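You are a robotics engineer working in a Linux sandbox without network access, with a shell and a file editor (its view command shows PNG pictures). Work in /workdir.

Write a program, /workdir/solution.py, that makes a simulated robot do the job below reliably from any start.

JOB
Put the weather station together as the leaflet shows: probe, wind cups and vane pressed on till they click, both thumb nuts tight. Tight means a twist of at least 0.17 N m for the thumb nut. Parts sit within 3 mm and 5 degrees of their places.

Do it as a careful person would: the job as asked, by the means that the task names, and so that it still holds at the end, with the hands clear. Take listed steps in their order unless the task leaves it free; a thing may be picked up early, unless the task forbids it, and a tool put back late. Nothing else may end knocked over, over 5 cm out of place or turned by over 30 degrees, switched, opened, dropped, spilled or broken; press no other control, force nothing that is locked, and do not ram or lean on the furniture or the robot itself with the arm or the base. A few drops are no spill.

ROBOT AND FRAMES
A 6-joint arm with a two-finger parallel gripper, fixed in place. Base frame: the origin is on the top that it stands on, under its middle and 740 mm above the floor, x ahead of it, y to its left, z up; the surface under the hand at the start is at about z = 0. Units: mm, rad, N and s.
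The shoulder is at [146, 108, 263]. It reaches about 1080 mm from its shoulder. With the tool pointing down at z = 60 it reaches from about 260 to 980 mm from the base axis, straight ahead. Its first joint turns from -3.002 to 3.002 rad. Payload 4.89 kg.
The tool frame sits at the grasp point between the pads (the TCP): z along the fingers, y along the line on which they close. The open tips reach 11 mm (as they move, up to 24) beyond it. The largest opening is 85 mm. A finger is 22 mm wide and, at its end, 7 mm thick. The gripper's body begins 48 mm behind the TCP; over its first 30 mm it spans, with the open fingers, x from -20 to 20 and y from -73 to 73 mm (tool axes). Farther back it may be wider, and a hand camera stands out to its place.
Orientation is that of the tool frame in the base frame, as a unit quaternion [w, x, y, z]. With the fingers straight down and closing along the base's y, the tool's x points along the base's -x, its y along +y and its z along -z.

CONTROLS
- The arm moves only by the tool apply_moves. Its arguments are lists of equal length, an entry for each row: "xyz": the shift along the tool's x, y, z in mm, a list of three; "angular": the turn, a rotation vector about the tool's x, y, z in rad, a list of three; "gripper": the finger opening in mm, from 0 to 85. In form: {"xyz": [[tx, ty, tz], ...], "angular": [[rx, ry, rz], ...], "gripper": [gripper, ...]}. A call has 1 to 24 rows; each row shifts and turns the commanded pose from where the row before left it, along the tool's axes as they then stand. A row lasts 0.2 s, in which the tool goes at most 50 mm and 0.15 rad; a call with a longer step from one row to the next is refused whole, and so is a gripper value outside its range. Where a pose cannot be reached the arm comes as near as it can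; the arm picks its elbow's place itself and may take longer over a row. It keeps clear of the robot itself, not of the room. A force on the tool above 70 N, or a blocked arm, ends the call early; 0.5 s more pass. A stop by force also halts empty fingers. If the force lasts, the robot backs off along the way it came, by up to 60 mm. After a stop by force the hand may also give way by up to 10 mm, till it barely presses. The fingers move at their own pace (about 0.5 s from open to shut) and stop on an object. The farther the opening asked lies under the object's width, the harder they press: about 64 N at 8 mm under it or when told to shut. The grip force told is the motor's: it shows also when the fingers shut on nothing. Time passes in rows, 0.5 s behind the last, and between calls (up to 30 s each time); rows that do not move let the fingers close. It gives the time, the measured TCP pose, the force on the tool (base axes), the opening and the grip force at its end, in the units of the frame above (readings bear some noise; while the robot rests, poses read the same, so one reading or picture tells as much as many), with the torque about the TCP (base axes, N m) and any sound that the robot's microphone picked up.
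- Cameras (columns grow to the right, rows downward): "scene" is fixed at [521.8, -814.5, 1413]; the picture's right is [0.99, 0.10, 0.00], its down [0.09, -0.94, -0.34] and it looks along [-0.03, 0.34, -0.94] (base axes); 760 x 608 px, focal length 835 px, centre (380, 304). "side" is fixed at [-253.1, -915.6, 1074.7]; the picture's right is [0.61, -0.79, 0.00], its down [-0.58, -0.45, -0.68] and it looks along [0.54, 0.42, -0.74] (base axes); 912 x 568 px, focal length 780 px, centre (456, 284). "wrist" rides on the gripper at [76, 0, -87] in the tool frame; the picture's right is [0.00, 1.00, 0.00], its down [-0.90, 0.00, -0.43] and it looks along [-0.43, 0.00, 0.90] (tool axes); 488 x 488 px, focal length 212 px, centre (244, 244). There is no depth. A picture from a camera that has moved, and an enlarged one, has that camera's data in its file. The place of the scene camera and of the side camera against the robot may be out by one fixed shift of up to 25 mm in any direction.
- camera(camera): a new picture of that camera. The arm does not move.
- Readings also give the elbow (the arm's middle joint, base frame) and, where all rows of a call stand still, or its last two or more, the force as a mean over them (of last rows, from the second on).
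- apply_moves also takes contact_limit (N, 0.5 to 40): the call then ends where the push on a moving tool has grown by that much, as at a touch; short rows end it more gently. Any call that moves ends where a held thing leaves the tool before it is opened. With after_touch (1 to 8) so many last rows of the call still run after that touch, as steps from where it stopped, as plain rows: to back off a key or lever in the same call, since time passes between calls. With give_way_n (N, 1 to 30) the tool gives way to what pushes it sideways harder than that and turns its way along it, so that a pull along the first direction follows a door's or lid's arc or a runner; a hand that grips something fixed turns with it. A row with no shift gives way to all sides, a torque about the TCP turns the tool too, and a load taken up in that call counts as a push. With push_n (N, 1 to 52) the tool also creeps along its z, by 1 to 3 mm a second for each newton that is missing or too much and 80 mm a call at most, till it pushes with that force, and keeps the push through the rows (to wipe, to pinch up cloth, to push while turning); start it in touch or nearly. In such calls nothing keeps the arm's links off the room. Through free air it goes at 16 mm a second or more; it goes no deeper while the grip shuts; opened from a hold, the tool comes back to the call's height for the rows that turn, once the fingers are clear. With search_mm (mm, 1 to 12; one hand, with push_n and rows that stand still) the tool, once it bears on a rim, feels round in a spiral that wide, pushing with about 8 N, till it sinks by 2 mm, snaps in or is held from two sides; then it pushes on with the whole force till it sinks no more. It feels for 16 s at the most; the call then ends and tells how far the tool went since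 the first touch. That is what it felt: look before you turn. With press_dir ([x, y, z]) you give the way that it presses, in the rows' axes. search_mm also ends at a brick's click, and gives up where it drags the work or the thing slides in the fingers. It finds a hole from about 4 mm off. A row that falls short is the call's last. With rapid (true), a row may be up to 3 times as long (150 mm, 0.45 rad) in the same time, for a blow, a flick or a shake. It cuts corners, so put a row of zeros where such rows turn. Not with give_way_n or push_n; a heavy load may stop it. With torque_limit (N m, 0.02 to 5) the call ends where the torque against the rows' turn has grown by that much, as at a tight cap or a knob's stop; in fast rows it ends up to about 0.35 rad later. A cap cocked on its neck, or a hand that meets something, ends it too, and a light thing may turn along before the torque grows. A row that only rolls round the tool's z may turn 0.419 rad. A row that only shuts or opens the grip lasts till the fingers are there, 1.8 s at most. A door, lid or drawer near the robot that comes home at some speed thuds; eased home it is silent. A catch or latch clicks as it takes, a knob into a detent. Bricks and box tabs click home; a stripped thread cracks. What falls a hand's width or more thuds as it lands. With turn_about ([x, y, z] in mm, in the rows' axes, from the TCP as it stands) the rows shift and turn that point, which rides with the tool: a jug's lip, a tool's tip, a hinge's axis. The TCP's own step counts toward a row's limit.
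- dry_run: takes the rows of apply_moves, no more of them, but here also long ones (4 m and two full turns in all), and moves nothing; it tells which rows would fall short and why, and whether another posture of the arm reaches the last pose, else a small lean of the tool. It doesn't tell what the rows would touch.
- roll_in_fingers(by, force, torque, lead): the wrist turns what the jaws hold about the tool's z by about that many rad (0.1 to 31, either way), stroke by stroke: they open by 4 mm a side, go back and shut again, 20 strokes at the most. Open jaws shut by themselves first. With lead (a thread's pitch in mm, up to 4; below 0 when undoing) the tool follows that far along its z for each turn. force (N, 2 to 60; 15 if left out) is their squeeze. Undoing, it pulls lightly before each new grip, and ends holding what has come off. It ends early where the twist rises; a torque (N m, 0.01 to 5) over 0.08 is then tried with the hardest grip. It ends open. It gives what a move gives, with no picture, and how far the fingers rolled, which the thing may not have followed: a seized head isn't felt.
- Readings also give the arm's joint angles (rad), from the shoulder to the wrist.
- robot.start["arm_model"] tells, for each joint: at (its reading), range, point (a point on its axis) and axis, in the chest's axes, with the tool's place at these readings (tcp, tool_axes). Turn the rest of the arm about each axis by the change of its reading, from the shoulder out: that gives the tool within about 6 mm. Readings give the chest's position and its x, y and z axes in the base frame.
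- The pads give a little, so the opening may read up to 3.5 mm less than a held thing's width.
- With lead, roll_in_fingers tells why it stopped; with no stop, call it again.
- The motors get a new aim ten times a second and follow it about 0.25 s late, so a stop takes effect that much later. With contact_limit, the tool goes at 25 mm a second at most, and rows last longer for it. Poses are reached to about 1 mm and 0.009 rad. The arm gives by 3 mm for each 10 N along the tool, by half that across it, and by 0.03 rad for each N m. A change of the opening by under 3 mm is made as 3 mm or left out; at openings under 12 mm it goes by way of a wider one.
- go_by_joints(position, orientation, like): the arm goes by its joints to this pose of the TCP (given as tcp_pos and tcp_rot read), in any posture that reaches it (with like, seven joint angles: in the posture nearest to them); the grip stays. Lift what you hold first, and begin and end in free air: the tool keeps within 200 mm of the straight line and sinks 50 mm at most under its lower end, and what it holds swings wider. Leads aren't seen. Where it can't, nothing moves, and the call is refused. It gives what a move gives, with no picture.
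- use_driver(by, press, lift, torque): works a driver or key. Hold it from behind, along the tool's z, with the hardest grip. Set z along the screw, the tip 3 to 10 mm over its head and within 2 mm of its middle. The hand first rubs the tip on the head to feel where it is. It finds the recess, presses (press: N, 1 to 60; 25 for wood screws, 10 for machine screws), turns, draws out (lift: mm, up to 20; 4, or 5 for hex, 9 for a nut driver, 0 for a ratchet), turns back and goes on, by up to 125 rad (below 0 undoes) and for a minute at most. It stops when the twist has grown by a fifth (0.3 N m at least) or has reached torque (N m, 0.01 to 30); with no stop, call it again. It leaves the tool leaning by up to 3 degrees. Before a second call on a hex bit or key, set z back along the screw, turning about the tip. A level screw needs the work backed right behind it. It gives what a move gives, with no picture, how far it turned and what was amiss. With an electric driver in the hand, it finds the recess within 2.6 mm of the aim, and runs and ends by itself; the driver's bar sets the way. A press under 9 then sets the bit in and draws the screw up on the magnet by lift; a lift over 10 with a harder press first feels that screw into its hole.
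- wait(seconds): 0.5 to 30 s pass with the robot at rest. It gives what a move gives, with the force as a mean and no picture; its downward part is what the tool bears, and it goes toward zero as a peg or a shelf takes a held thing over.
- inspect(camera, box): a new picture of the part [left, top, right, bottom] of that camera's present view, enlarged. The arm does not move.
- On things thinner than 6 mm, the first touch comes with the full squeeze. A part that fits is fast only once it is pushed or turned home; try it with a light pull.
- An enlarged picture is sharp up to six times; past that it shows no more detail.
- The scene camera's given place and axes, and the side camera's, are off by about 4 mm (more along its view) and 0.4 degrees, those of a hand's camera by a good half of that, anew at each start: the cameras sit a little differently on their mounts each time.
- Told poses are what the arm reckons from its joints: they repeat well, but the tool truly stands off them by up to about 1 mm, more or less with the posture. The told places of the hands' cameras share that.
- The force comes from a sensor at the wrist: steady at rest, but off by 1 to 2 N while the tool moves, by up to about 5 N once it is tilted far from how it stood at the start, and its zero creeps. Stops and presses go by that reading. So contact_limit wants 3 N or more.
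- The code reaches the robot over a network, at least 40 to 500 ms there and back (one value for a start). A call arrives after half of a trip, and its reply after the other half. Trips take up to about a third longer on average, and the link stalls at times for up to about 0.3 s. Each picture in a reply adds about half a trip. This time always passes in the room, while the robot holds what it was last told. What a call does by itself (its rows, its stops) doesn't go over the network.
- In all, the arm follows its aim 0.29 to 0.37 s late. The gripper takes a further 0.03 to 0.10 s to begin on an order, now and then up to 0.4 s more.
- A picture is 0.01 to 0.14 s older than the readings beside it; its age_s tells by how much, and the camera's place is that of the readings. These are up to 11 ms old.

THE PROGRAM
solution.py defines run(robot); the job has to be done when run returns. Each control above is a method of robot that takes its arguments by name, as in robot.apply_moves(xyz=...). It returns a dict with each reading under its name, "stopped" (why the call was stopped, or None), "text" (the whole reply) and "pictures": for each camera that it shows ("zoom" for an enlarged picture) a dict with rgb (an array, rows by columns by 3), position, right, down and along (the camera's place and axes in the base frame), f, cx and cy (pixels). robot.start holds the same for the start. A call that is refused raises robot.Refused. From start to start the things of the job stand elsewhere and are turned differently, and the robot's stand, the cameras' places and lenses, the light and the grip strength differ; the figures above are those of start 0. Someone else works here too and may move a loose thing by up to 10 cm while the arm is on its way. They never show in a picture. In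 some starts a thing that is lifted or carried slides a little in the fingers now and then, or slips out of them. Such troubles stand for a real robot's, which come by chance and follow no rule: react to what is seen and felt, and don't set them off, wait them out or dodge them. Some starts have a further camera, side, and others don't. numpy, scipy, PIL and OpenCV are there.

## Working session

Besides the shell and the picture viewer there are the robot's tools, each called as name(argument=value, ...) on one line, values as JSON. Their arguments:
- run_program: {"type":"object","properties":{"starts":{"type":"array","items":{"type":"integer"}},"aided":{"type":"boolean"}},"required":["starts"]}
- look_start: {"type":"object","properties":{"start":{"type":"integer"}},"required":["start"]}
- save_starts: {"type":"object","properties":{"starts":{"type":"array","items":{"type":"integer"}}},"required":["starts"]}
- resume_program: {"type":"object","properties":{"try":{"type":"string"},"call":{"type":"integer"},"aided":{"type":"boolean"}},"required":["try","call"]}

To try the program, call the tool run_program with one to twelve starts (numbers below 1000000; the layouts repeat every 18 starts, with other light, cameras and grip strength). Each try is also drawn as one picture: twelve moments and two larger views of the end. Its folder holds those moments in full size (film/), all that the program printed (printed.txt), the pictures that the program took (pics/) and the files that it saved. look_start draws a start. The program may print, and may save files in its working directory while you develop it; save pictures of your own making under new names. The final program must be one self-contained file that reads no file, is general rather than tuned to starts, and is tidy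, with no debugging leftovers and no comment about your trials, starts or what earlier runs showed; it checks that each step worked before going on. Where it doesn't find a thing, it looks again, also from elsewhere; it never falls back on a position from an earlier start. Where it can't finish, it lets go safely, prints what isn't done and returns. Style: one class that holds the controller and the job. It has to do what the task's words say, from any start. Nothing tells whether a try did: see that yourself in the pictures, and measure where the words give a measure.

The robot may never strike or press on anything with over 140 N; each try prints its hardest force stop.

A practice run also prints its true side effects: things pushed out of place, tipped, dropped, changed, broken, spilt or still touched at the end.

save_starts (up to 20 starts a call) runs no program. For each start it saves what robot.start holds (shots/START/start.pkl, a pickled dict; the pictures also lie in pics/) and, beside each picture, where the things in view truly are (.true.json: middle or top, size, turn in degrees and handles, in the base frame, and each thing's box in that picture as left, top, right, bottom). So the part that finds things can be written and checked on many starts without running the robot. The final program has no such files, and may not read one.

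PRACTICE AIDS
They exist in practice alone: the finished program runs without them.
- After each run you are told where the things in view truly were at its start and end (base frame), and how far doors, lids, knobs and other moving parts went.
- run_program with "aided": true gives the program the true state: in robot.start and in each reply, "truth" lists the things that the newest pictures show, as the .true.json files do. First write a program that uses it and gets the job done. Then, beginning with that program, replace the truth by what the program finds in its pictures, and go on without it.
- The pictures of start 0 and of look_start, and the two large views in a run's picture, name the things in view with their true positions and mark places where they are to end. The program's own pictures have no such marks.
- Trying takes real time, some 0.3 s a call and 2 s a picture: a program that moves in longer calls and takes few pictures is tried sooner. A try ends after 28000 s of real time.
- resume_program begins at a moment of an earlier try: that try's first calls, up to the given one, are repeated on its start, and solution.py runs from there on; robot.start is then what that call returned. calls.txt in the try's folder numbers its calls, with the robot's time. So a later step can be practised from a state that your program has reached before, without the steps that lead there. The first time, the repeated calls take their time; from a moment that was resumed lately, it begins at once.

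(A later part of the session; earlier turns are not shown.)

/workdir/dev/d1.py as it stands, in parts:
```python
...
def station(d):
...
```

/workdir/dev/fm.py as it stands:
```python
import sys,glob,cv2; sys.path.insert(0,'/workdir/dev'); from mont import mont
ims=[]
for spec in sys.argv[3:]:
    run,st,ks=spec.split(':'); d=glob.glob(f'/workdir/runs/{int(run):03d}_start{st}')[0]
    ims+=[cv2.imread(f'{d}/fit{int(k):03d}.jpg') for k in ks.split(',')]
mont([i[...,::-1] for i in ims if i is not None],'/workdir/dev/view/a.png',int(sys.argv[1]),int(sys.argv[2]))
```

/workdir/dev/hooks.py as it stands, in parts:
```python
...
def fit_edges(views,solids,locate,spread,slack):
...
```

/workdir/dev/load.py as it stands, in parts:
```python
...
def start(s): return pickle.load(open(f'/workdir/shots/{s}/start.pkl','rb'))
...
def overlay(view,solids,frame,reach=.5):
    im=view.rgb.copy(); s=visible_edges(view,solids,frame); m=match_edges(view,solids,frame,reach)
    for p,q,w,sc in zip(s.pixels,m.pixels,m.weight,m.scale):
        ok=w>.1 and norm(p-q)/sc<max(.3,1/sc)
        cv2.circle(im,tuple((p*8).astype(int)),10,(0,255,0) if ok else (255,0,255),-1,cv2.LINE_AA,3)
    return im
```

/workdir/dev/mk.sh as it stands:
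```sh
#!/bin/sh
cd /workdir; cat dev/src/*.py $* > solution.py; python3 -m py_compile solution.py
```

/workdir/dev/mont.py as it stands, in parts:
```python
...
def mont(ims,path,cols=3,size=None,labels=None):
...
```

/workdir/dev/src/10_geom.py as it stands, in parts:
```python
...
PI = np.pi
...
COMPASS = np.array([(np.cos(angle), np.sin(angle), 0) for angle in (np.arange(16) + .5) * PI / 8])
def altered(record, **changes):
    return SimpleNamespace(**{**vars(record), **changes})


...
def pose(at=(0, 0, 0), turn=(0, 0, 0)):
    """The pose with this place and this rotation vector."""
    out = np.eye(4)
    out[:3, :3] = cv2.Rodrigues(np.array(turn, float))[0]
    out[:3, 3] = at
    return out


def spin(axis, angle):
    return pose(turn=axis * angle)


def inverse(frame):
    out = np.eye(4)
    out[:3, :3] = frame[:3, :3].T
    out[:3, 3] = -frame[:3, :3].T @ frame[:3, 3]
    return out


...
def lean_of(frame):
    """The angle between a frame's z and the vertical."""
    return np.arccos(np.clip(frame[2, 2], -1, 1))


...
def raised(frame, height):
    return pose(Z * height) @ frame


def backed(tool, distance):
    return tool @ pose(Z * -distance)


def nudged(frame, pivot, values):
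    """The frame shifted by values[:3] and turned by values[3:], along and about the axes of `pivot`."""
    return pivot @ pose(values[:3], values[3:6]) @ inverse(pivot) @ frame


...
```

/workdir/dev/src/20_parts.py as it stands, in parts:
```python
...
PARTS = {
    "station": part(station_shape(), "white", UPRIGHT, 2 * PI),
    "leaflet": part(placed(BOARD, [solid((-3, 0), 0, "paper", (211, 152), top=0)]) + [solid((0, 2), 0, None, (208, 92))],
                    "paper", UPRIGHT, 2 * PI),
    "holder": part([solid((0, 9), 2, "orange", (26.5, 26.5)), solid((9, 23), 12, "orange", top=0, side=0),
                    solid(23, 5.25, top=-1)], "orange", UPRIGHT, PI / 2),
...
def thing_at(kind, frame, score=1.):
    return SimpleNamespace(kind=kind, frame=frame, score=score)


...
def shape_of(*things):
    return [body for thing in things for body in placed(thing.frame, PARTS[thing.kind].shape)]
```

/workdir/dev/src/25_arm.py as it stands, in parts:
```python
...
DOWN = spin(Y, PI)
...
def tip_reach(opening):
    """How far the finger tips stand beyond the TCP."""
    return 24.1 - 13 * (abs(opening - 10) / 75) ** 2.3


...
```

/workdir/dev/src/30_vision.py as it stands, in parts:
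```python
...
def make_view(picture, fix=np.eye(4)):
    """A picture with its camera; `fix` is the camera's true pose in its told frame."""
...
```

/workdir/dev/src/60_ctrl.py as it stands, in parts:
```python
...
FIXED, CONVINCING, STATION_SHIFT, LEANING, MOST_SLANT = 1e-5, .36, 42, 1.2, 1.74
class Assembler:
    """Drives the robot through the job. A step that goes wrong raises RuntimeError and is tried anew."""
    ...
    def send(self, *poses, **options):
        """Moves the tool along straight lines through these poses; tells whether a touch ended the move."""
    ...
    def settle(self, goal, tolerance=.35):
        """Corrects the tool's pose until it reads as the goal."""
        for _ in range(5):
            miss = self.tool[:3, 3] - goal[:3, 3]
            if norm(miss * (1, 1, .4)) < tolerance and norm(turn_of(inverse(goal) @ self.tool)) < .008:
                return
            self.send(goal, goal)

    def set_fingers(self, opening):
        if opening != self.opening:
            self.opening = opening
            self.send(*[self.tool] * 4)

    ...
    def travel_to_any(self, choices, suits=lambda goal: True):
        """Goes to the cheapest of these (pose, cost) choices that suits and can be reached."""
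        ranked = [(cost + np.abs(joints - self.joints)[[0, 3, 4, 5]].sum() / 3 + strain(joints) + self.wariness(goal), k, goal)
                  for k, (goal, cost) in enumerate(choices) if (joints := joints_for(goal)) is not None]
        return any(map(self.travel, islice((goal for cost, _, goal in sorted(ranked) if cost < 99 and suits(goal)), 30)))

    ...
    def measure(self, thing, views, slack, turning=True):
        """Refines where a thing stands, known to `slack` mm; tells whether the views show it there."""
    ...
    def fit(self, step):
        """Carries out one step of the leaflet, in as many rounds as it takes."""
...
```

```bash
cd /workdir; cat dev/src/30_vision.py dev/src/40_detect.py; cat dev/load.py
```

```text
# ---------------------------------------------------------------- pictures and edges

def make_view(picture, fix=np.eye(4)):
    """A picture with its camera; `fix` is the camera's true pose in its told frame."""
    told = pose(picture["position"], Rotation.from_matrix(
        np.array([picture["right"], picture["down"], picture["along"]]).T).as_rotvec())
    return SimpleNamespace(rgb=np.ascontiguousarray(picture["rgb"][..., :3]), told=told, frame=told @ fix,
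                           f=picture["f"], centre=np.array([picture["cx"], picture["cy"]]) - .5,
                           shown=np.ones(picture["rgb"].shape[:2], np.float32), hiders=[], slopes={})


def project(view, points, frame=None):
    local = carry(inverse(view.frame if frame is None else frame), points)
    return view.centre + view.f * local[..., :2] / np.maximum(local[..., 2:], 1)


def back_project(view, pixels, height):
    """Where the rays through these pixels meet the level plane at this height."""
    flat = (np.asarray(pixels, float) - view.centre) / view.f
    rays = np.concatenate([flat, np.ones(flat.shape[:-1] + (1,))], -1) @ view.frame[:3, :3].T
    return view.frame[:3, 3] + rays * (height - view.frame[2, 3]) / np.minimum(rays[..., 2:], -1e-3)


def in_picture(view, pixels, border=2):
    return ((pixels >= border) & (pixels < np.array(view.rgb.shape[1::-1]) - border - 1)).all(-1)


def edge_strength(view, pixels, normals, tones, blur):
    """The step of colour across the normals at these pixels (rows: edges, columns: trial places)."""
    if blur not in view.slopes:
        image = cv2.GaussianBlur(np.sqrt(view.rgb.astype(np.float32) + 6) * 16, (0, 0), blur)
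        view.slopes[blur] = [cv2.Sobel(image, cv2.CV_32F, dx, 1 - dx, ksize=1) * 1.25 * blur for dx in (1, 0)]
    maps = pixels.astype(np.float32)
    normals = normals.astype(np.float32)
    step = sum(cv2.remap(slope, maps, None, cv2.INTER_LINEAR) * normals[..., i, None]
               for i, slope in enumerate(view.slopes[blur]))
    signed = np.maximum(-tones[:, None] * step.mean(-1), 0)
    return np.where(tones[:, None] == 0, np.sqrt((step ** 2).mean(-1)), signed)


def visible_edges(view, solids, frame):
    """The edge samples of a shape that the view shows, with their pixels and normals there."""
    eye = carry(inverse(frame), view.frame[:3, 3])
    rows = edges_of(solids, eye)
    index = np.flatnonzero(in_picture(view, project(view, carry(frame, rows[:, :3])), 4))
    index = index[in_sight(rows[index, :3], eye, solids)]
    index = index[in_sight(carry(frame, rows[index, :3]), view.frame[:3, 3], view.hiders, 1.)]
    rows = rows[index]
    pixels, ahead, outward = (project(view, carry(frame, rows[:, :3] + .2 * shift))
                              for shift in (0, rows[:, 3:6], rows[:, 6:9]))
    normals = unit((ahead - pixels)[:, ::-1] * (1, -1))
    normals *= np.where((normals * (outward - pixels)).sum(1) < 0, -1, 1)[:, None]
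    scale = view.f / norm(rows[:, :3] - eye)
    return SimpleNamespace(points=rows[:, :3], tones=rows[:, 9], pixels=pixels, normals=normals, scale=scale,
                           index=index, eye=eye)


def match_edges(view, solids, frame, reach):
    """Moves each visible edge sample to the best colour step within `reach` mm across it."""
    seen = visible_edges(view, solids, frame)
    seen.weight = np.zeros(len(seen.points))
    if len(seen.points):
        span = max(3, int(reach * np.median(seen.scale) + 1.5))
        offsets = np.arange(-span, span + 1.)
        trial = seen.pixels[:, None] + seen.normals[:, None] * offsets[:, None]
        step = edge_strength(view, trial, seen.normals[:, None], seen.tones, 1.2)
        peak = (step[:, 1:-1] >= step[:, :-2]) & (step[:, 1:-1] > step[:, 2:])
        merit = peak * np.sqrt(step[:, 1:-1]) * np.exp(-.6 * (offsets[1:-1] / span) ** 2)
        best, row = merit.argmax(1) + 1, np.arange(len(step))
        left, middle, right = step[row, best - 1], step[row, best], step[row, best + 1]
        shift = offsets[best] + np.clip(.5 * (left - right) / np.minimum(left - 2 * middle + right, -1e-6), -1, 1)
        seen.pixels = seen.pixels + seen.normals * shift[:, None]
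        seen.weight = peak[row, best - 1] * np.clip((middle - 3) / 22, 0, 1)
    return seen


def fit_edges(views, solids, locate, spread, slack):
    """Fits parameters, zero at first and good to `spread`, to the edges in the views.

    locate(parameters, view) gives the poses of the shape and of the camera; at first the edges lie within
    `slack` mm of their places. Returns the parameters and the share of the edges that were found in place.
    """
    spread = np.array(spread, float)
    guess, share = np.zeros(len(spread)), 0.
    for reach in np.geomspace(1.3 * slack, .5, 4 + int(np.log2(slack))):
        matches = []
        for view in views:
            frame, camera = locate(guess * spread, view)
            matches.append(match_edges(altered(view, frame=camera), solids, frame, reach))
        weight = np.concatenate([seen.weight for seen in matches])
        if (weight > 0).sum() < 12:
            return guess * spread, 0.

        def misses(values):
            out = []
            for each, seen in zip(views, matches):
                shape, camera = locate(values * spread, each)
                off = project(each, carry(shape, seen.points), camera) - seen.pixels
                out.append((off * seen.normals).sum(1) / seen.scale)
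            return np.concatenate(out)

        miss, grain = misses(guess), 1 / np.concatenate([seen.scale for seen in matches])
        slope = np.array([misses(guess + 1e-3 * way) - miss for way in np.eye(len(guess))]).T * 1e3
        step = np.zeros(len(guess))
        for width in reach * np.array([1, .6, .4, .3, .25, .25]):
            trust = weight / (1 + ((miss + slope @ step) / np.maximum(width, grain / 2)) ** 2) ** 2 / .3 ** 2
            matrix = slope.T @ (trust[:, None] * slope) + np.eye(len(guess))
            step = -np.linalg.solve(matrix, slope.T @ (trust * miss) + guess)
        guess = guess + step
        share = np.mean((weight > .1) & (np.abs(miss + slope @ step) < np.maximum(.3, grain)))
    return guess * spread, share


# ---------------------------------------------------------------- finding things by colour and outline

def blank_out(view, spheres, solids):
    """Marks the pixels that these balls and solids cover as showing nothing of use."""
    for ball, pixel in zip(spheres, project(view, spheres[:, :3])):
        depth = (ball[:3] - view.frame[:3, 3]) @ view.frame[:3, 2]
        if depth > ball[3]:
            cv2.circle(view.shown, tuple(pixel.astype(int)), int(ball[3] * view.f / depth), 0, -1)
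    for body in solids:
        if carry(inverse(view.frame), corners(body))[:, 2].min() > 30:
            cv2.fillConvexPoly(view.shown, cv2.convexHull(project(view, corners(body)).astype(np.int32)), 0)


def colour_maps(view):
    """Which pixels have each of the parts' colours, judged against the blue table round them."""
    image = cv2.GaussianBlur(view.rgb.astype(np.float32), (0, 0), .6) + 6
    red, green, blue = cv2.split(image)
    warmth, hue = (red - blue) / (red + blue), (green - blue) / np.maximum(red - blue, 1)
    bare = (warmth < -.16) & (blue > green) & (view.shown > 0)
    if bare.mean() < .01:
        bare = warmth <= np.percentile(warmth, 5)
    bare &= blue > .6 * np.percentile(blue[bare], 60)
    usual = np.median(image[bare], 0)
    for _ in range(3):
        weight = bare.astype(np.float32)
        table = ((cv2.blur(image * weight[..., None], (81, 81)) + .02 * usual)
                 / (cv2.blur(weight, (81, 81))[..., None] + .02))
        redder, greener, light = cv2.split(image / table)
        tint = np.log(redder / light)
        bare = (tint < .14) & (warmth < -.08) & (light > .65) & (view.shown > 0)
    grey = (warmth > -.22) & (warmth < .07) & (tint > .17)
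    white = grey & (greener > 1.15)
    black = (light < .52) & (warmth < .1) & (red < .42 * table[..., 2])
    maps = {"shown": view.shown > 0, "table": (tint < .2) & (warmth < -.08) & ~black, "black": black, "white": white,
            "collar": white, "dark": ~white & (light < .9), "bore": ~white & (light < .7),
            "paper": grey & (red > .42 * table[..., 2]),
            "steel": (warmth < .1) & (tint > .15), "cell": ~white & (warmth < -.08),
            "red": (warmth > .12) & (hue < .17), "orange": (warmth > .06) & (hue > .17) & (hue < .62),
            "brass": (warmth > .045) & (hue > .55) & (hue < 1.6)}
    return {name: mask * view.shown for name, mask in maps.items()}


def overhead(view, maps, centre, radius, pixel):
    """The colour maps as a camera at the same place would see them looking straight down."""
    eye = view.frame[:3, 3]
    size = int(2 * radius / pixel)
    top = SimpleNamespace(frame=pose(eye, X * PI), f=eye[2] / pixel, pixel=pixel,
                          centre=size / 2 + (eye[:2] - centre[:2]) * (1, -1) / pixel)
    ground = back_project(top, np.stack(np.meshgrid(np.arange(size), np.arange(size)), -1), 0)
    source = project(view, ground).astype(np.float32)
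    blur = max(.3, .4 * pixel * view.f / norm(eye - centre))
    top.maps = {name: cv2.remap(cv2.GaussianBlur(mask, (0, 0), blur), source, None, cv2.INTER_LINEAR)
                for name, mask in maps.items()}
    return top


def template(top, kind, frame):
    """The regions of each colour that a part covers, and the table round it; with their upper left pixel."""
    shape = PARTS[kind].shape
    hulls = carry(frame, PARTS[kind].hulls)
    outlines = project(top, hulls)
    ring = int(np.clip(PARTS[kind].radius / 7, 7, 30) / top.pixel)
    low = np.floor(outlines.min((0, 1))).astype(int) - ring - 2
    high = np.ceil(outlines.max((0, 1))).astype(int) + ring + 3
    names = sorted({body.colour for body in shape if body.colour})
    canvas = np.zeros(np.minimum(high - low, 400)[::-1], np.uint8)
    for k in np.argsort(hulls[..., 2].max(1).round(1), kind="stable"):
        label = 2 + names.index(shape[k].colour) if shape[k].colour else 1
        cv2.fillConvexPoly(canvas, cv2.convexHull(((outlines[k] - low) * 16).astype(np.int32)), label, shift=4)
    away = cv2.distanceTransform((canvas == 0).astype(np.uint8), cv2.DIST_L2, 3)
    regions = {name: canvas == 2 + k for k, name in enumerate(names)}
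    regions["table"] = (away > 0) & (away <= ring)
    return {name: mask.astype(np.float32) for name, mask in regions.items() if mask.any()}, low


def slide_template(top, kind, frame, reach):
    """The best score of a part shifted by up to `reach` mm on the table, and its pose there."""
    regions, low = template(top, kind, frame)
    colour, span = PARTS[kind].colour, int(reach / top.pixel) + 1
    if colour not in regions or "table" not in regions:
        return 0., frame
    size = tuple(int(n) + 2 * span for n in regions["table"].shape[::-1])

    def share(name, region):
        window = cv2.warpAffine(top.maps[name], np.c_[np.eye(2), span - low], size)
        return np.clip(cv2.matchTemplate(window, region, cv2.TM_CCORR) / region.sum(), 0, 1)

    ring = regions.pop("table")
    shown = np.maximum(share("shown", ring), .5)
    score = np.minimum(share("table", ring) / shown / .6, 1) * np.maximum(1 - share(colour, ring) / shown, 0) ** 1.5
    for name, region in regions.items():
        shown = share("shown", region)
        agrees = share(name, region) / np.maximum(shown, .6)
        score = score * (agrees * (.85 + .15 * shown) if name == colour else .3 + .7 * agrees)
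    row, column = np.unravel_index(score.argmax(), score.shape)
    shift = np.array([column - span, span - row, 0]) * top.pixel
    return score[row, column], pose(shift * (1 - carry(frame, PARTS[kind].middle)[2] / top.frame[2, 3])) @ frame


def seeds(top, kind, count):
    """Places where the part's colour is dense and there is table round it."""
    model = PARTS[kind]
    size = int(model.radius / top.pixel) | 1
    lure = cv2.GaussianBlur(top.maps[model.colour], (0, 0), size / 2.5)
    lure *= cv2.blur(top.maps["table"], (3 * size, 3 * size)) ** (1 if kind == "leaflet" else 3)
    for _ in range(count):
        _, best, _, spot = cv2.minMaxLoc(lure)
        if best < .012:
            return
        yield back_project(top, spot, carry(model.rests[0], model.middle)[2])
        cv2.circle(lure, spot, size, 0, -1)


def best_pose(top, kind, rests, spot, suits):
    """The score and pose of the best way in which a part can lie near this spot."""
    model = PARTS[kind]

    def turned(frame, angle):
        pivot = pose(carry(frame, model.middle))
        return pivot @ spin(Z, angle) @ inverse(pivot) @ frame

    def best_of(frames, reach):
        return max((slide_template(top, kind, frame, reach) for frame in frames if suits(frame)),
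                   key=lambda result: result[0], default=(0, None))

    frames = []
    for rest in rests:
        start = pose((spot - carry(rest, model.middle)) * (1, 1, 0)) @ rest
        period = model.period if abs(rest[2, 2]) > .99 else 2 * PI
        frames += [turned(start, angle) for angle in np.arange(0, max(period, .1), PI / 12)]
    score, frame = best_of(frames, .6 * model.radius)
    for step in (.09, .03):
        if score > .2 and len(frames) > 1:
            score, frame = best_of([turned(frame, k * step) for k in range(-2, 3)], 2 * step * model.radius)
    return score, frame


def outline(view, thing):
    """The pixels that a thing covers in a view."""
    mask = np.zeros(view.shown.shape, np.uint8)
    for body, points in zip(PARTS[thing.kind].shape, project(view, carry(thing.frame, PARTS[thing.kind].hulls))):
        if body.colour:
            cv2.fillConvexPoly(mask, cv2.convexHull(points.round().astype(np.int32)), 1)
    return mask > 0


def detect(view, kinds, centre, radius, suits=lambda frame: True, fallen=None):
    """The things of these kinds that a view shows within `radius` of a point, best first."""
    maps, tops, found, kept = colour_maps(view), {}, [], []
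    for kind in kinds:
        pixel = {"leaflet": 8, "station": 4}.get(kind, 2.5 if PARTS[kind].radius > 40 else 1.5)
        if pixel not in tops:
            tops[pixel] = overhead(view, maps, centre, radius + 50 * pixel, pixel)
        rests = PARTS[kind].rests + PARTS[kind].falls * (kind == fallen)
        for spot in seeds(tops[pixel], kind, 14 if kind == "probe" else 9):
            if norm((spot - centre)[:2]) < radius + PARTS[kind].radius:
                score, frame = best_pose(tops[pixel], kind, rests, spot, suits)
                if score > .38:
                    found.append(thing_at(kind, frame, score))
    claimed = np.zeros(view.shown.shape, bool)
    for thing in sorted(found, key=lambda thing: -thing.score):
        mask = outline(view, thing)
        if (mask & claimed).sum() < .15 * mask.sum():
            claimed |= mask
            kept.append(thing)
    return [thing for thing in kept if norm((middle_of(thing) - centre)[:2]) < radius]
import sys,pickle,json,glob,time,os
os.environ['OPENBLAS_NUM_THREADS']='1'
for _f in sorted(glob.glob('/workdir/dev/src/*.py')): exec(compile(open(_f).read(),_f,'exec'))
sys.path.insert(0,'/workdir/dev'); from mont import mont
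NAMES={'base':'station'}
def truth(s):
    T={}
    for k in range(s%18,54,18):
      for f in glob.glob(f'/workdir/shots/{k}/pics/*.true.json'):
        for t in json.load(open(f))['things']:
            n=t['name'].split()[-1]; t['kind']=NAMES.get(n,n)
            if not any(o['kind']==t['kind'] and norm(np.array(o['centre'])-t['centre'])<5 for o in T.values()): T[(n,tuple(t['centre']))]=t
    return list(T.values())
def start(s): return pickle.load(open(f'/workdir/shots/{s}/start.pkl','rb'))
def draw(view,things):
    im=view.rgb.copy()
    for t in things:
        for b in PARTS[t.kind].shape:
            cv2.polylines(im,[cv2.convexHull((project(view,carry(t.frame,corners(b)))*8).astype(np.int32))],True,(255,255,0),1,cv2.LINE_AA,3)
        cv2.putText(im,f"{t.kind[:3]}{getattr(t,'score',0)*100:.0f}",tuple((project(view,middle_of(t))+(8,-8)).astype(int)),0,.45,(255,0,255),1)
    return im
def overlay(view,solids,frame,reach=.5):
    im=view.rgb.copy(); s=visible_edges(view,solids,frame); m=match_edges(view,solids,frame,reach)
    for p,q,w,sc in zip(s.pixels,m.pixels,m.weight,m.scale):
        ok=w>.1 and norm(p-q)/sc<max(.3,1/sc)
        cv2.circle(im,tuple((p*8).astype(int)),10,(0,255,0) if ok else (255,0,255),-1,cv2.LINE_AA,3)
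    return im
```

```bash
cd /workdir; grep -n 'fit.*measure' runs/034_start127/log.txt | sed -n '26,34p' | cut -c1-60; grep -n 'measure 0.[0-3]' runs/034_start154/log.txt | sed -n '2,4p;11,14p' | cut -c1-60; grep -A12 'held thing left' runs/034_start154/log.txt | grep -E 'fit|at ' | cut -c1-60 | head
```

```text
116:  fit49 measure 0.84 [ 1.05  0.03 -0.  ] [ 0.    -0.    
117:  fit51 measure 0.30 [-0.13 -0.16 -0.  ] [ 0.    -0.    
118:  fit53 measure 0.84 [ 0. -0. -0.] [ 0. -0.  0.] 
121:  fit54 measure 0.98 [ 0.41 -0.2   0.  ] [ 0.    -0.    
126:  fit56 measure 0.57 [0.13 0.14 0.  ] [-0. -0.  0.] 
132:  fit59 measure 0.87 [-0.3  -0.17 -0.  ] [-0.     0.    
138:  fit61 measure 0.03 [-2.49  1.28 -0.  ] [0.    0.    0.
139:  fit63 measure 0.04 [-0.44 -1.25  0.  ] [-0.    -0.    
140:  fit65 measure 0.03 [-2.49  1.28 -0.  ] [0.    0.    0.
74:  fit28 measure 0.17 [-1.5 -0.6  0. ] [-0.     0.     0.0
75:  fit30 measure 0.33 [-0.34  1.35 -0.  ] [0.    0.    0.0
76:  fit32 measure 0.33 [-0.34  1.35 -0.  ] [0.    0.    0.0
84:  fit48 measure 0.32 [ 0.15  2.51 -0.  ] [-0.     0.     
105:  fit58 measure 0.15 [-1.33 -1.45  0.  ] [-0.     0.    
106:  fit60 measure 0.31 [-0.08  0.35 -0.  ] [-0.     0.    
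107:  fit62 measure 0.31 [-0.08  0.35 -0.  ] [-0.     0.    
  fit257 measure 0.64 [0.18 0.62 0.  ] [-0.     0.     0.001
  fit259 measure 0.52 [-1.26  1.66  0.  ] [ 0.   -0.    0.02
  fit261 measure 0.32 [-0.32 -1.04  0.  ] [ 0.    -0.    -0.
  fit263 measure 0.52 [-0.  0.  0.] [ 0. -0.  0.] 
  at [578.  -1.   9.] r 518.0
  fit264 measure 0.37 [ 0.17 -0.45  0.  ] [ 0.     0.    -0.
  fit265 refit 0.80 [1.58 0.27 0.88] [-0.006  0.014  0.001] 
```

```bash
cd /workdir; python3 dev/fm.py 3 440 34:127:60,61 34:154:29,30,258,259
```

```text
(no output)
```

View /workdir/dev/view/a.png

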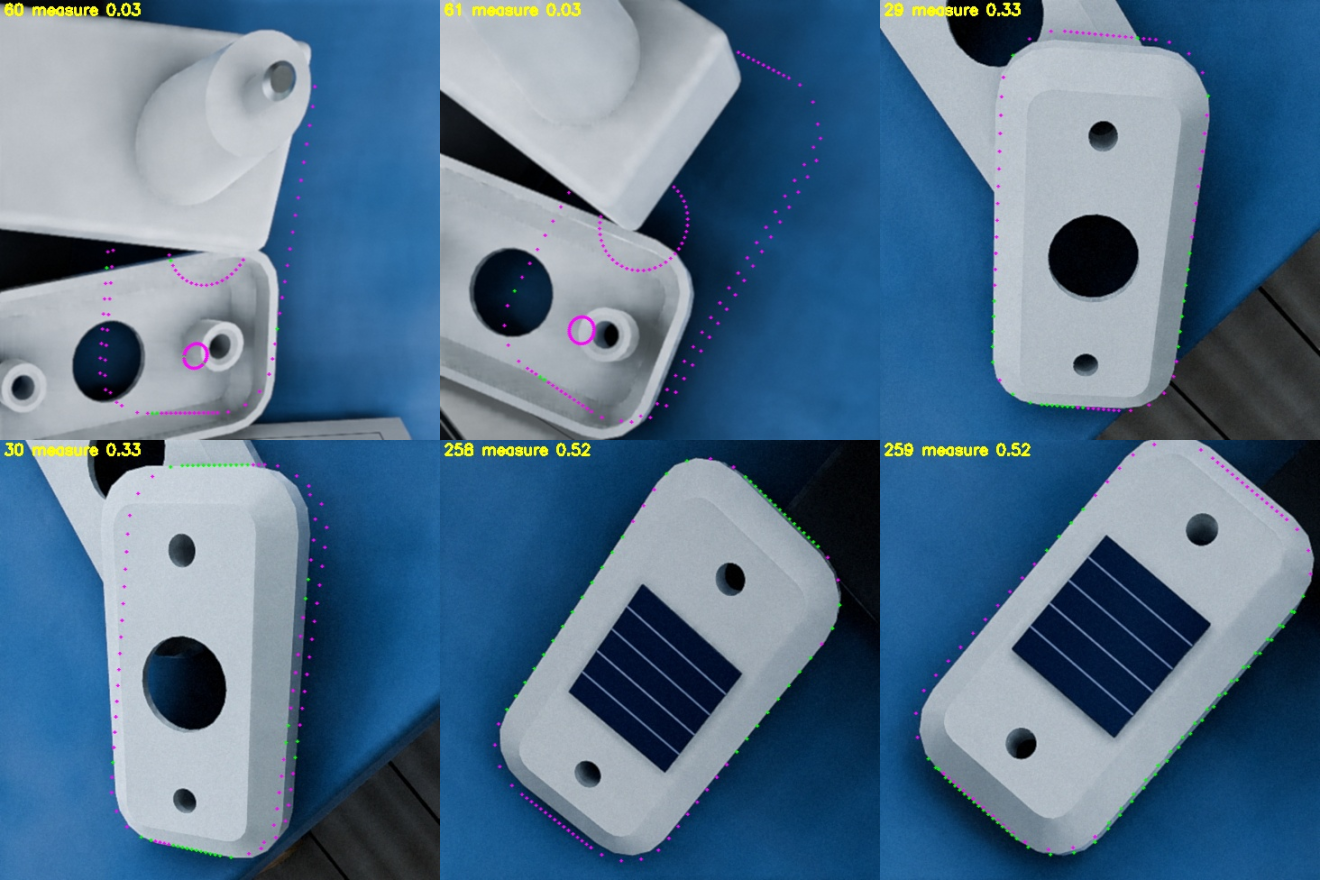

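```bash
cd /workdir; cat > dev/e9.py <<'E'

def tilt(robot):
    r=robot.inspect(camera='wrist',box=[100,100,380,380]); T=r.get('truth')
    if isinstance(T,dict): T=T['things']
    return [(t['centre'],t['tilt']) for t in T if 'temperature' in t['name'] or 'base' in t['name']]
def run(robot):
    import pickle
    A=Assembler.__new__(Assembler); vars(A).update(pickle.load(open('/workdir/runs/034_start131/state_s1.pkl','rb'))); A.robot=robot
    A.set_fingers(33)
    goal=A.station.frame@pose(Z*(57+23+tip_reach(15)-8))
    print(A.travel_to_any((goal@spin(Z,t)@pose(Z*45)@DOWN,0) for t in (PI/2,-PI/2)))
    g=backed(A.tool,-45); A.send(g,contact_limit=6); A.settle(g)
    A.set_fingers(0); print('grip',A.tool[:3,3],A.width,A.force,tilt(robot))
    A.set_fingers(30); print('open',A.force,tilt(robot))
    A.set_fingers(0)
    for k in range(7):
        A.send(*[raised(A.tool,2)]*2); print(k,A.tool[:3,3],A.force,tilt(robot) if k%3==0 else '')
E
dev/mk.sh dev/e9.py
```

```text
(no output)
```

resume_program(try="034_start131", call=211, aided=true)

```text
start 131: the program ran to its end; ended at 337 s after 23 calls; force stops 0; side effects: station probe is still touched; picture: runs/037_start131/film.png
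truly, at the start (base frame, mm): weather station base middle [300.0, -397.0, 66.0], turned 90.0 degrees; louver plate middle [164.0, -668.0, 8.0], turned 147.0 degrees; louver plate middle [414.0, -645.0, 8.0], turned -16.0 degrees; louver plate middle [410.0, -799.0, 8.0], turned -174.0 degrees; solar lid middle [299.0, -815.0, 9.0], turned -85.0 degrees; rain funnel middle [156.0, -335.0, 30.0], turned 26.0 degrees; temperature probe middle [369.0, -925.0, 8.0], turned -65.0 degrees; thumb nut middle [472.0, -492.0, 7.0], turned 178.0 degrees; thumb nut middle [385.0, -321.0, 7.0], turned -115.0 degrees; wind cup wheel middle [467.0, -149.0, 25.0], turned 41.0 degrees; wind vane middle [330.0, -81.0, 14.0], turned -94.0 degrees; probe holder middle [260.0, -650.0, 12.0], turned 90.0 degrees; weather station leaflet middle [-42.0, -435.0, 133.0], turned 79.0 degrees
truly, at the end (base frame, mm): weather station base middle [300.0, -397.0, 66.0], turned 90.0 degrees; louver plate middle [164.0, -668.0, 8.0], turned 147.0 degrees; louver plate middle [414.0, -645.0, 8.0], turned -16.0 degrees; louver plate middle [410.0, -799.0, 8.0], turned -174.0 degrees; solar lid middle [299.0, -815.0, 9.0], turned -85.0 degrees; rain funnel middle [156.0, -335.0, 30.0], turned 26.0 degrees; temperature probe middle [301.0, -438.0, 95.0], turned -112.0 degrees; thumb nut middle [472.0, -492.0, 7.0], turned 178.0 degrees; thumb nut middle [385.0, -321.0, 7.0], turned -115.0 degrees; wind cup wheel middle [467.0, -149.0, 25.0], turned 41.0 degrees; wind vane middle [330.0, -81.0, 14.0], turned -94.0 degrees; probe holder middle [260.0, -650.0, 12.0], turned 90.0 degrees; weather station leaflet middle [-42.0, -435.0, 133.0], turned 79.0 degrees
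True
grip [ 301.2 -439.8   97.4] 14.8 [ 0.2 -2.8  0.9] [([300.0, -397.0, 66.0], 0), ([301.0, -439.0, 81.0], 3)]
open [-0.2 -0.1  0. ] [([300.0, -397.0, 66.0], 0), ([301.0, -439.0, 81.0], 3)]
0 [ 301.1 -439.8   97.2] [-0.4 -1.4 -3. ] [([300.0, -397.0, 66.0], 0), ([301.0, -439.0, 81.0], 3)]
1 [ 301.1 -439.7   97.2] [ 0.2 -5.5 -9.2] 
2 [ 301.  -439.8   97.2] [  0.6  -4.5 -13.5] 
3 [ 301.  -439.6  104.3] [-0.3  0.5  0.2] [([300.0, -397.0, 66.0], 0), ([301.0, -439.0, 89.0], 3)]
4 [ 301.  -439.5  106.9] [-0.5 -0.2 -0.6] 
5 [ 301.  -439.7  109.1] [ 0.  -0.3 -0.4] 
6 [ 300.9 -438.7  110.9] [ 0.3 -0.3 -0.9] [([300.0, -397.0, 66.0], 0), ([301.0, -438.0, 95.0], 3)]
```

```bash
cd /workdir
cat >> dev/load.py <<'E'

def pic_of(run,k):
    """the program's picture behind overlay k"""
    d=f'/workdir/runs/{run}'; o=cv2.resize(cv2.imread(f'{d}/fit{k:03d}.jpg'),(48,48),interpolation=cv2.INTER_AREA).astype(float)
    if d not in _TH: _TH[d]={f:cv2.resize(cv2.imread(f),(48,48),interpolation=cv2.INTER_AREA) for f in glob.glob(d+'/pics/*.png')}
    f=min(_TH[d],key=lambda f:np.median(np.abs(_TH[d][f]-o))+.1*np.abs(_TH[d][f]-o).mean())
    p=json.load(open(f[:-4]+'.json')); p['rgb']=cv2.imread(f)[...,::-1].copy(); return p
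_TH={}
def state(run,k): return SimpleNamespace(**pickle.load(open(f'/workdir/runs/{run}/state_s{k}.pkl','rb')))
E
cat > /tmp/q.py <<'E'
exec(open('/workdir/dev/load.py').read())
import re
ims=[]
def lean_fit(S,view,kind,start):
    res=[]
    for lean in (0*X,*COMPASS[::3]*.09):
        s=start@pose(turn=lean)
        v,sh=fit_edges([view],PARTS[kind].shape,lambda v,seen:(nudged(s,s,v),seen.frame),(1,1,.7,.05,.05,.03),2)
        res.append((sh,nudged(s,s,v)))
    return res
for run in '034_start131 033_start136 033_start125 034_start154 033_start121 033_start135 034_start127 031_start110'.split():
    S=state(run,1); L=open(f'/workdir/runs/{run}/log.txt').read().split('STATE s1')[0]
    for k,z in re.findall(r'fit(\d+) measure.*\n  seen \[.*?(\d\d)\. ?\]',L):
        view=make_view(pic_of(run,int(k)),S.fixes['wrist']); view.hiders=shape_of(S.station)
        t0=time.time(); res=lean_fit(S,view,'probe',S.station.frame@pose(Z*float(z)))
        sh,f=max(res,key=lambda r:r[0]); loc=inverse(S.station.frame)@f
        print(run,k,z,f'{sh:.2f} lean {np.degrees(lean_of(f)):.1f}',f[:2,2].round(3),loc[:3,3].round(1),[f'{a:.2f}/{np.degrees(lean_of(b)):.0f}' for a,b in res],f'{time.time()-t0:.1f}s')
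        ims.append(overlay(view,PARTS['probe'].shape,f))
mont(ims[:12],'/workdir/dev/view/a.png',4,340)
E
python3 /tmp/q.py
```

```text
034_start131 18 62 0.51 lean 3.4 [ 0.022 -0.055] [-0.7  0.1 62. ] ['0.49/3', '0.48/3', '0.16/7', '0.12/6', '0.42/7', '0.47/3', '0.51/3'] 0.4s
034_start131 20 62 0.87 lean 7.1 [ 0.02  -0.123] [ 0.   0.2 61.9] ['0.53/5', '0.35/2', '0.24/3', '0.39/7', '0.42/5', '0.87/7', '0.40/3'] 0.4s
034_start131 22 62 0.84 lean 6.4 [ 0.023 -0.108] [ 0.1  0.3 61.8] ['0.46/4', '0.38/3', '0.37/7', '0.32/7', '0.56/4', '0.84/6', '0.45/5'] 0.4s
034_start131 24 62 0.82 lean 6.5 [ 0.031 -0.11 ] [ 0.3  0.4 61.5] ['0.55/3', '0.66/6', '0.44/6', '0.39/8', '0.41/3', '0.82/7', '0.40/4'] 0.4s
034_start131 25 57 0.92 lean 7.4 [ 0.035 -0.125] [ 0.6  0.3 57.4] ['0.48/3', '0.56/5', '0.40/6', '0.32/6', '0.43/3', '0.92/7', '0.39/4'] 0.4s
033_start136 19 57 0.61 lean 5.2 [0.067 0.061] [-2.2  0.4 57.3] ['0.61/5', '0.47/3', '0.58/5', '0.47/5', '0.35/7', '0.35/7', '0.48/5'] 0.4s
033_start125 16 62 0.81 lean 1.6 [0.025 0.012] [-0.3  0.  61.8] ['0.81/2', '0.51/4', '0.79/2', '0.56/3', '0.42/6', '0.38/6', '0.45/3'] 0.4s
033_start125 17 57 0.85 lean 2.1 [0.035 0.013] [ 0.2 -0.1 57.2] ['0.50/4', '0.50/4', '0.85/2', '0.38/6', '0.34/6', '0.52/7', '0.41/8'] 0.4s
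034_start154 19 57 0.67 lean 0.6 [0.011 0.002] [-1.9  0.8 57.3] ['0.67/1', '0.53/4', '0.30/10', '0.41/2', '0.38/6', '0.34/9', '0.48/5'] 0.4s
033_start121 22 57 0.78 lean 0.8 [0.011 0.01 ] [-0.1  0.2 57.1] ['0.65/3', '0.42/7', '0.78/1', '0.50/5', '0.46/6', '0.50/7', '0.38/7'] 0.4s
033_start135 26 57 0.79 lean 0.2 [0.    0.003] [ 0.1 -0.3 57.1] ['0.62/2', '0.50/4', '0.79/0', '0.51/5', '0.40/5', '0.39/6', '0.42/7'] 0.4s
034_start127 22 57 0.82 lean 0.8 [ 0.013 -0.002] [-0.1 -0.  57.2] ['0.68/3', '0.38/3', '0.28/6', '0.38/7', '0.43/3', '0.82/1', '0.44/3'] 0.4s
031_start110 19 62 0.79 lean 0.4 [0.007 0.001] [ 0.4  0.1 62. ] ['0.79/0', '0.50/3', '0.30/8', '0.48/6', '0.49/3', '0.79/0', '0.50/3'] 0.4s
031_start110 21 62 0.77 lean 0.6 [0.002 0.011] [ 0.5 -0.1 61.7] ['0.77/1', '0.50/3', '0.37/6', '0.47/6', '0.59/2', '0.57/2', '0.50/3'] 0.4s
031_start110 22 57 0.83 lean 1.5 [0.026 0.006] [ 0.1 -0.3 57.3] ['0.66/4', '0.26/8', '0.35/7', '0.38/3', '0.83/2', '0.49/4', '0.43/7'] 0.4s
```

```bash
cd /workdir; python3 - <<'E'
s=open('/tmp/q.py').read()
s=s.replace("for lean in (0*X,*COMPASS[::3]*.09):","for lean in (0*X,*COMPASS[::2]*.055,*COMPASS*.115):").replace("(1,1,.7,.05,.05,.03),2)","(.6,.6,.7,.03,.03,.03),1.2)")
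s=s.replace("        t0=time.time(); res=lean_fit(S,view,'probe',S.station.frame@pose(Z*float(z)))","""        st=S.station.frame; v,sh0=fit_edges([altered(view,hiders=shape_of(thing_at('probe',st@pose(Z*60))))],PARTS['station'].shape,lambda v,seen:(nudged(st,st,v),seen.frame),(2,2,FIXED,FIXED,FIXED,FIXED),2); print(v[:2].round(1),round(sh0,2),end=' ')
        t0=time.time(); res=lean_fit(S,view,'probe',S.station.frame@pose(Z*float(z)))""").replace("[f'{a:.2f}/{np.degrees(lean_of(b)):.0f}' for a,b in res]","[f'{a:.2f}/{np.degrees(lean_of(b)):.0f}' for a,b in sorted(res,key=lambda r:-r[0])[:5]]")
open('/tmp/q.py','w').write(s)
E
python3 /tmp/q.py
```

```text
[-0.1 -0. ] 0.78 034_start131 18 62 0.81 lean 6.6 [ 0.011 -0.114] [-0.1  0.1 62. ] ['0.81/7', '0.79/7', '0.51/3', '0.43/3', '0.42/3'] 1.1s
[-0.1  0.3] 0.89 034_start131 20 62 0.87 lean 7.1 [ 0.019 -0.123] [ 0.   0.2 61.9] ['0.87/7', '0.87/7', '0.64/8', '0.58/2', '0.54/6'] 1.1s
[0.  0.4] 0.9 034_start131 22 62 0.87 lean 6.3 [ 0.023 -0.108] [ 0.   0.3 61.8] ['0.87/6', '0.85/6', '0.85/6', '0.64/8', '0.54/4'] 1.1s
[0.1 0.4] 0.87 034_start131 24 62 0.82 lean 6.5 [ 0.031 -0.109] [ 0.3  0.4 61.5] ['0.82/6', '0.82/7', '0.82/7', '0.64/8', '0.59/4'] 1.2s
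[0.3 0.2] 0.86 034_start131 25 57 0.94 lean 7.4 [ 0.035 -0.125] [ 0.6  0.3 57.3] ['0.94/7', '0.52/6', '0.52/8', '0.50/8', '0.47/2'] 1.1s
[-0.  -0.1] 0.87 033_start136 19 57 0.81 lean 2.9 [0.03 0.04] [-0.3 -0.1 57.2] ['0.81/3', '0.57/5', '0.57/5', '0.53/4', '0.53/5'] 1.2s
[0. 0.] 0.86 033_start125 16 62 0.80 lean 1.5 [0.025 0.011] [-0.3  0.  61.8] ['0.80/2', '0.64/3', '0.64/3', '0.64/3', '0.64/3'] 1.1s
[ 0.3 -0.2] 0.87 033_start125 17 57 0.85 lean 2.1 [0.035 0.013] [ 0.2 -0.1 57.2] ['0.85/2', '0.57/4', '0.52/4', '0.51/4', '0.46/4'] 1.1s
[-0.5  0.2] 0.9 034_start154 19 57 0.72 lean 1.4 [-0.022 -0.012] [-0.3  0.2 57.3] ['0.72/1', '0.72/1', '0.47/3', '0.45/3', '0.44/1'] 1.1s
[0.1 0.2] 0.87 033_start121 22 57 0.79 lean 0.9 [0.011 0.012] [-0.1  0.2 57. ] ['0.79/1', '0.77/1', '0.63/4', '0.56/3', '0.53/3'] 1.1s
[ 0.3 -0.1] 0.89 033_start135 26 57 0.79 lean 0.1 [-0.001  0.001] [ 0.2 -0.3 57.2] ['0.79/0', '0.51/1', '0.48/3', '0.47/3', '0.44/3'] 1.1s
[-0.3  0. ] 0.79 034_start127 22 57 0.82 lean 0.7 [ 0.013 -0.002] [-0.2 -0.  57.3] ['0.82/1', '0.58/3', '0.58/3', '0.56/3', '0.50/3'] 1.1s
[ 0.3 -0. ] 0.87 031_start110 19 62 0.79 lean 0.4 [0.007 0.001] [ 0.4  0.1 62. ] ['0.79/0', '0.56/2', '0.53/2', '0.53/3', '0.52/3'] 1.2s
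[ 0.2 -0. ] 0.87 031_start110 21 62 0.78 lean 0.6 [0.002 0.011] [ 0.5 -0.1 61.7] ['0.78/1', '0.60/3', '0.58/2', '0.58/2', '0.57/5'] 1.2s
[-0.1 -0.2] 0.87 031_start110 22 57 0.81 lean 1.5 [0.025 0.006] [ 0.1 -0.3 57.3] ['0.81/1', '0.81/2', '0.55/4', '0.54/4', '0.51/4'] 1.1s
```

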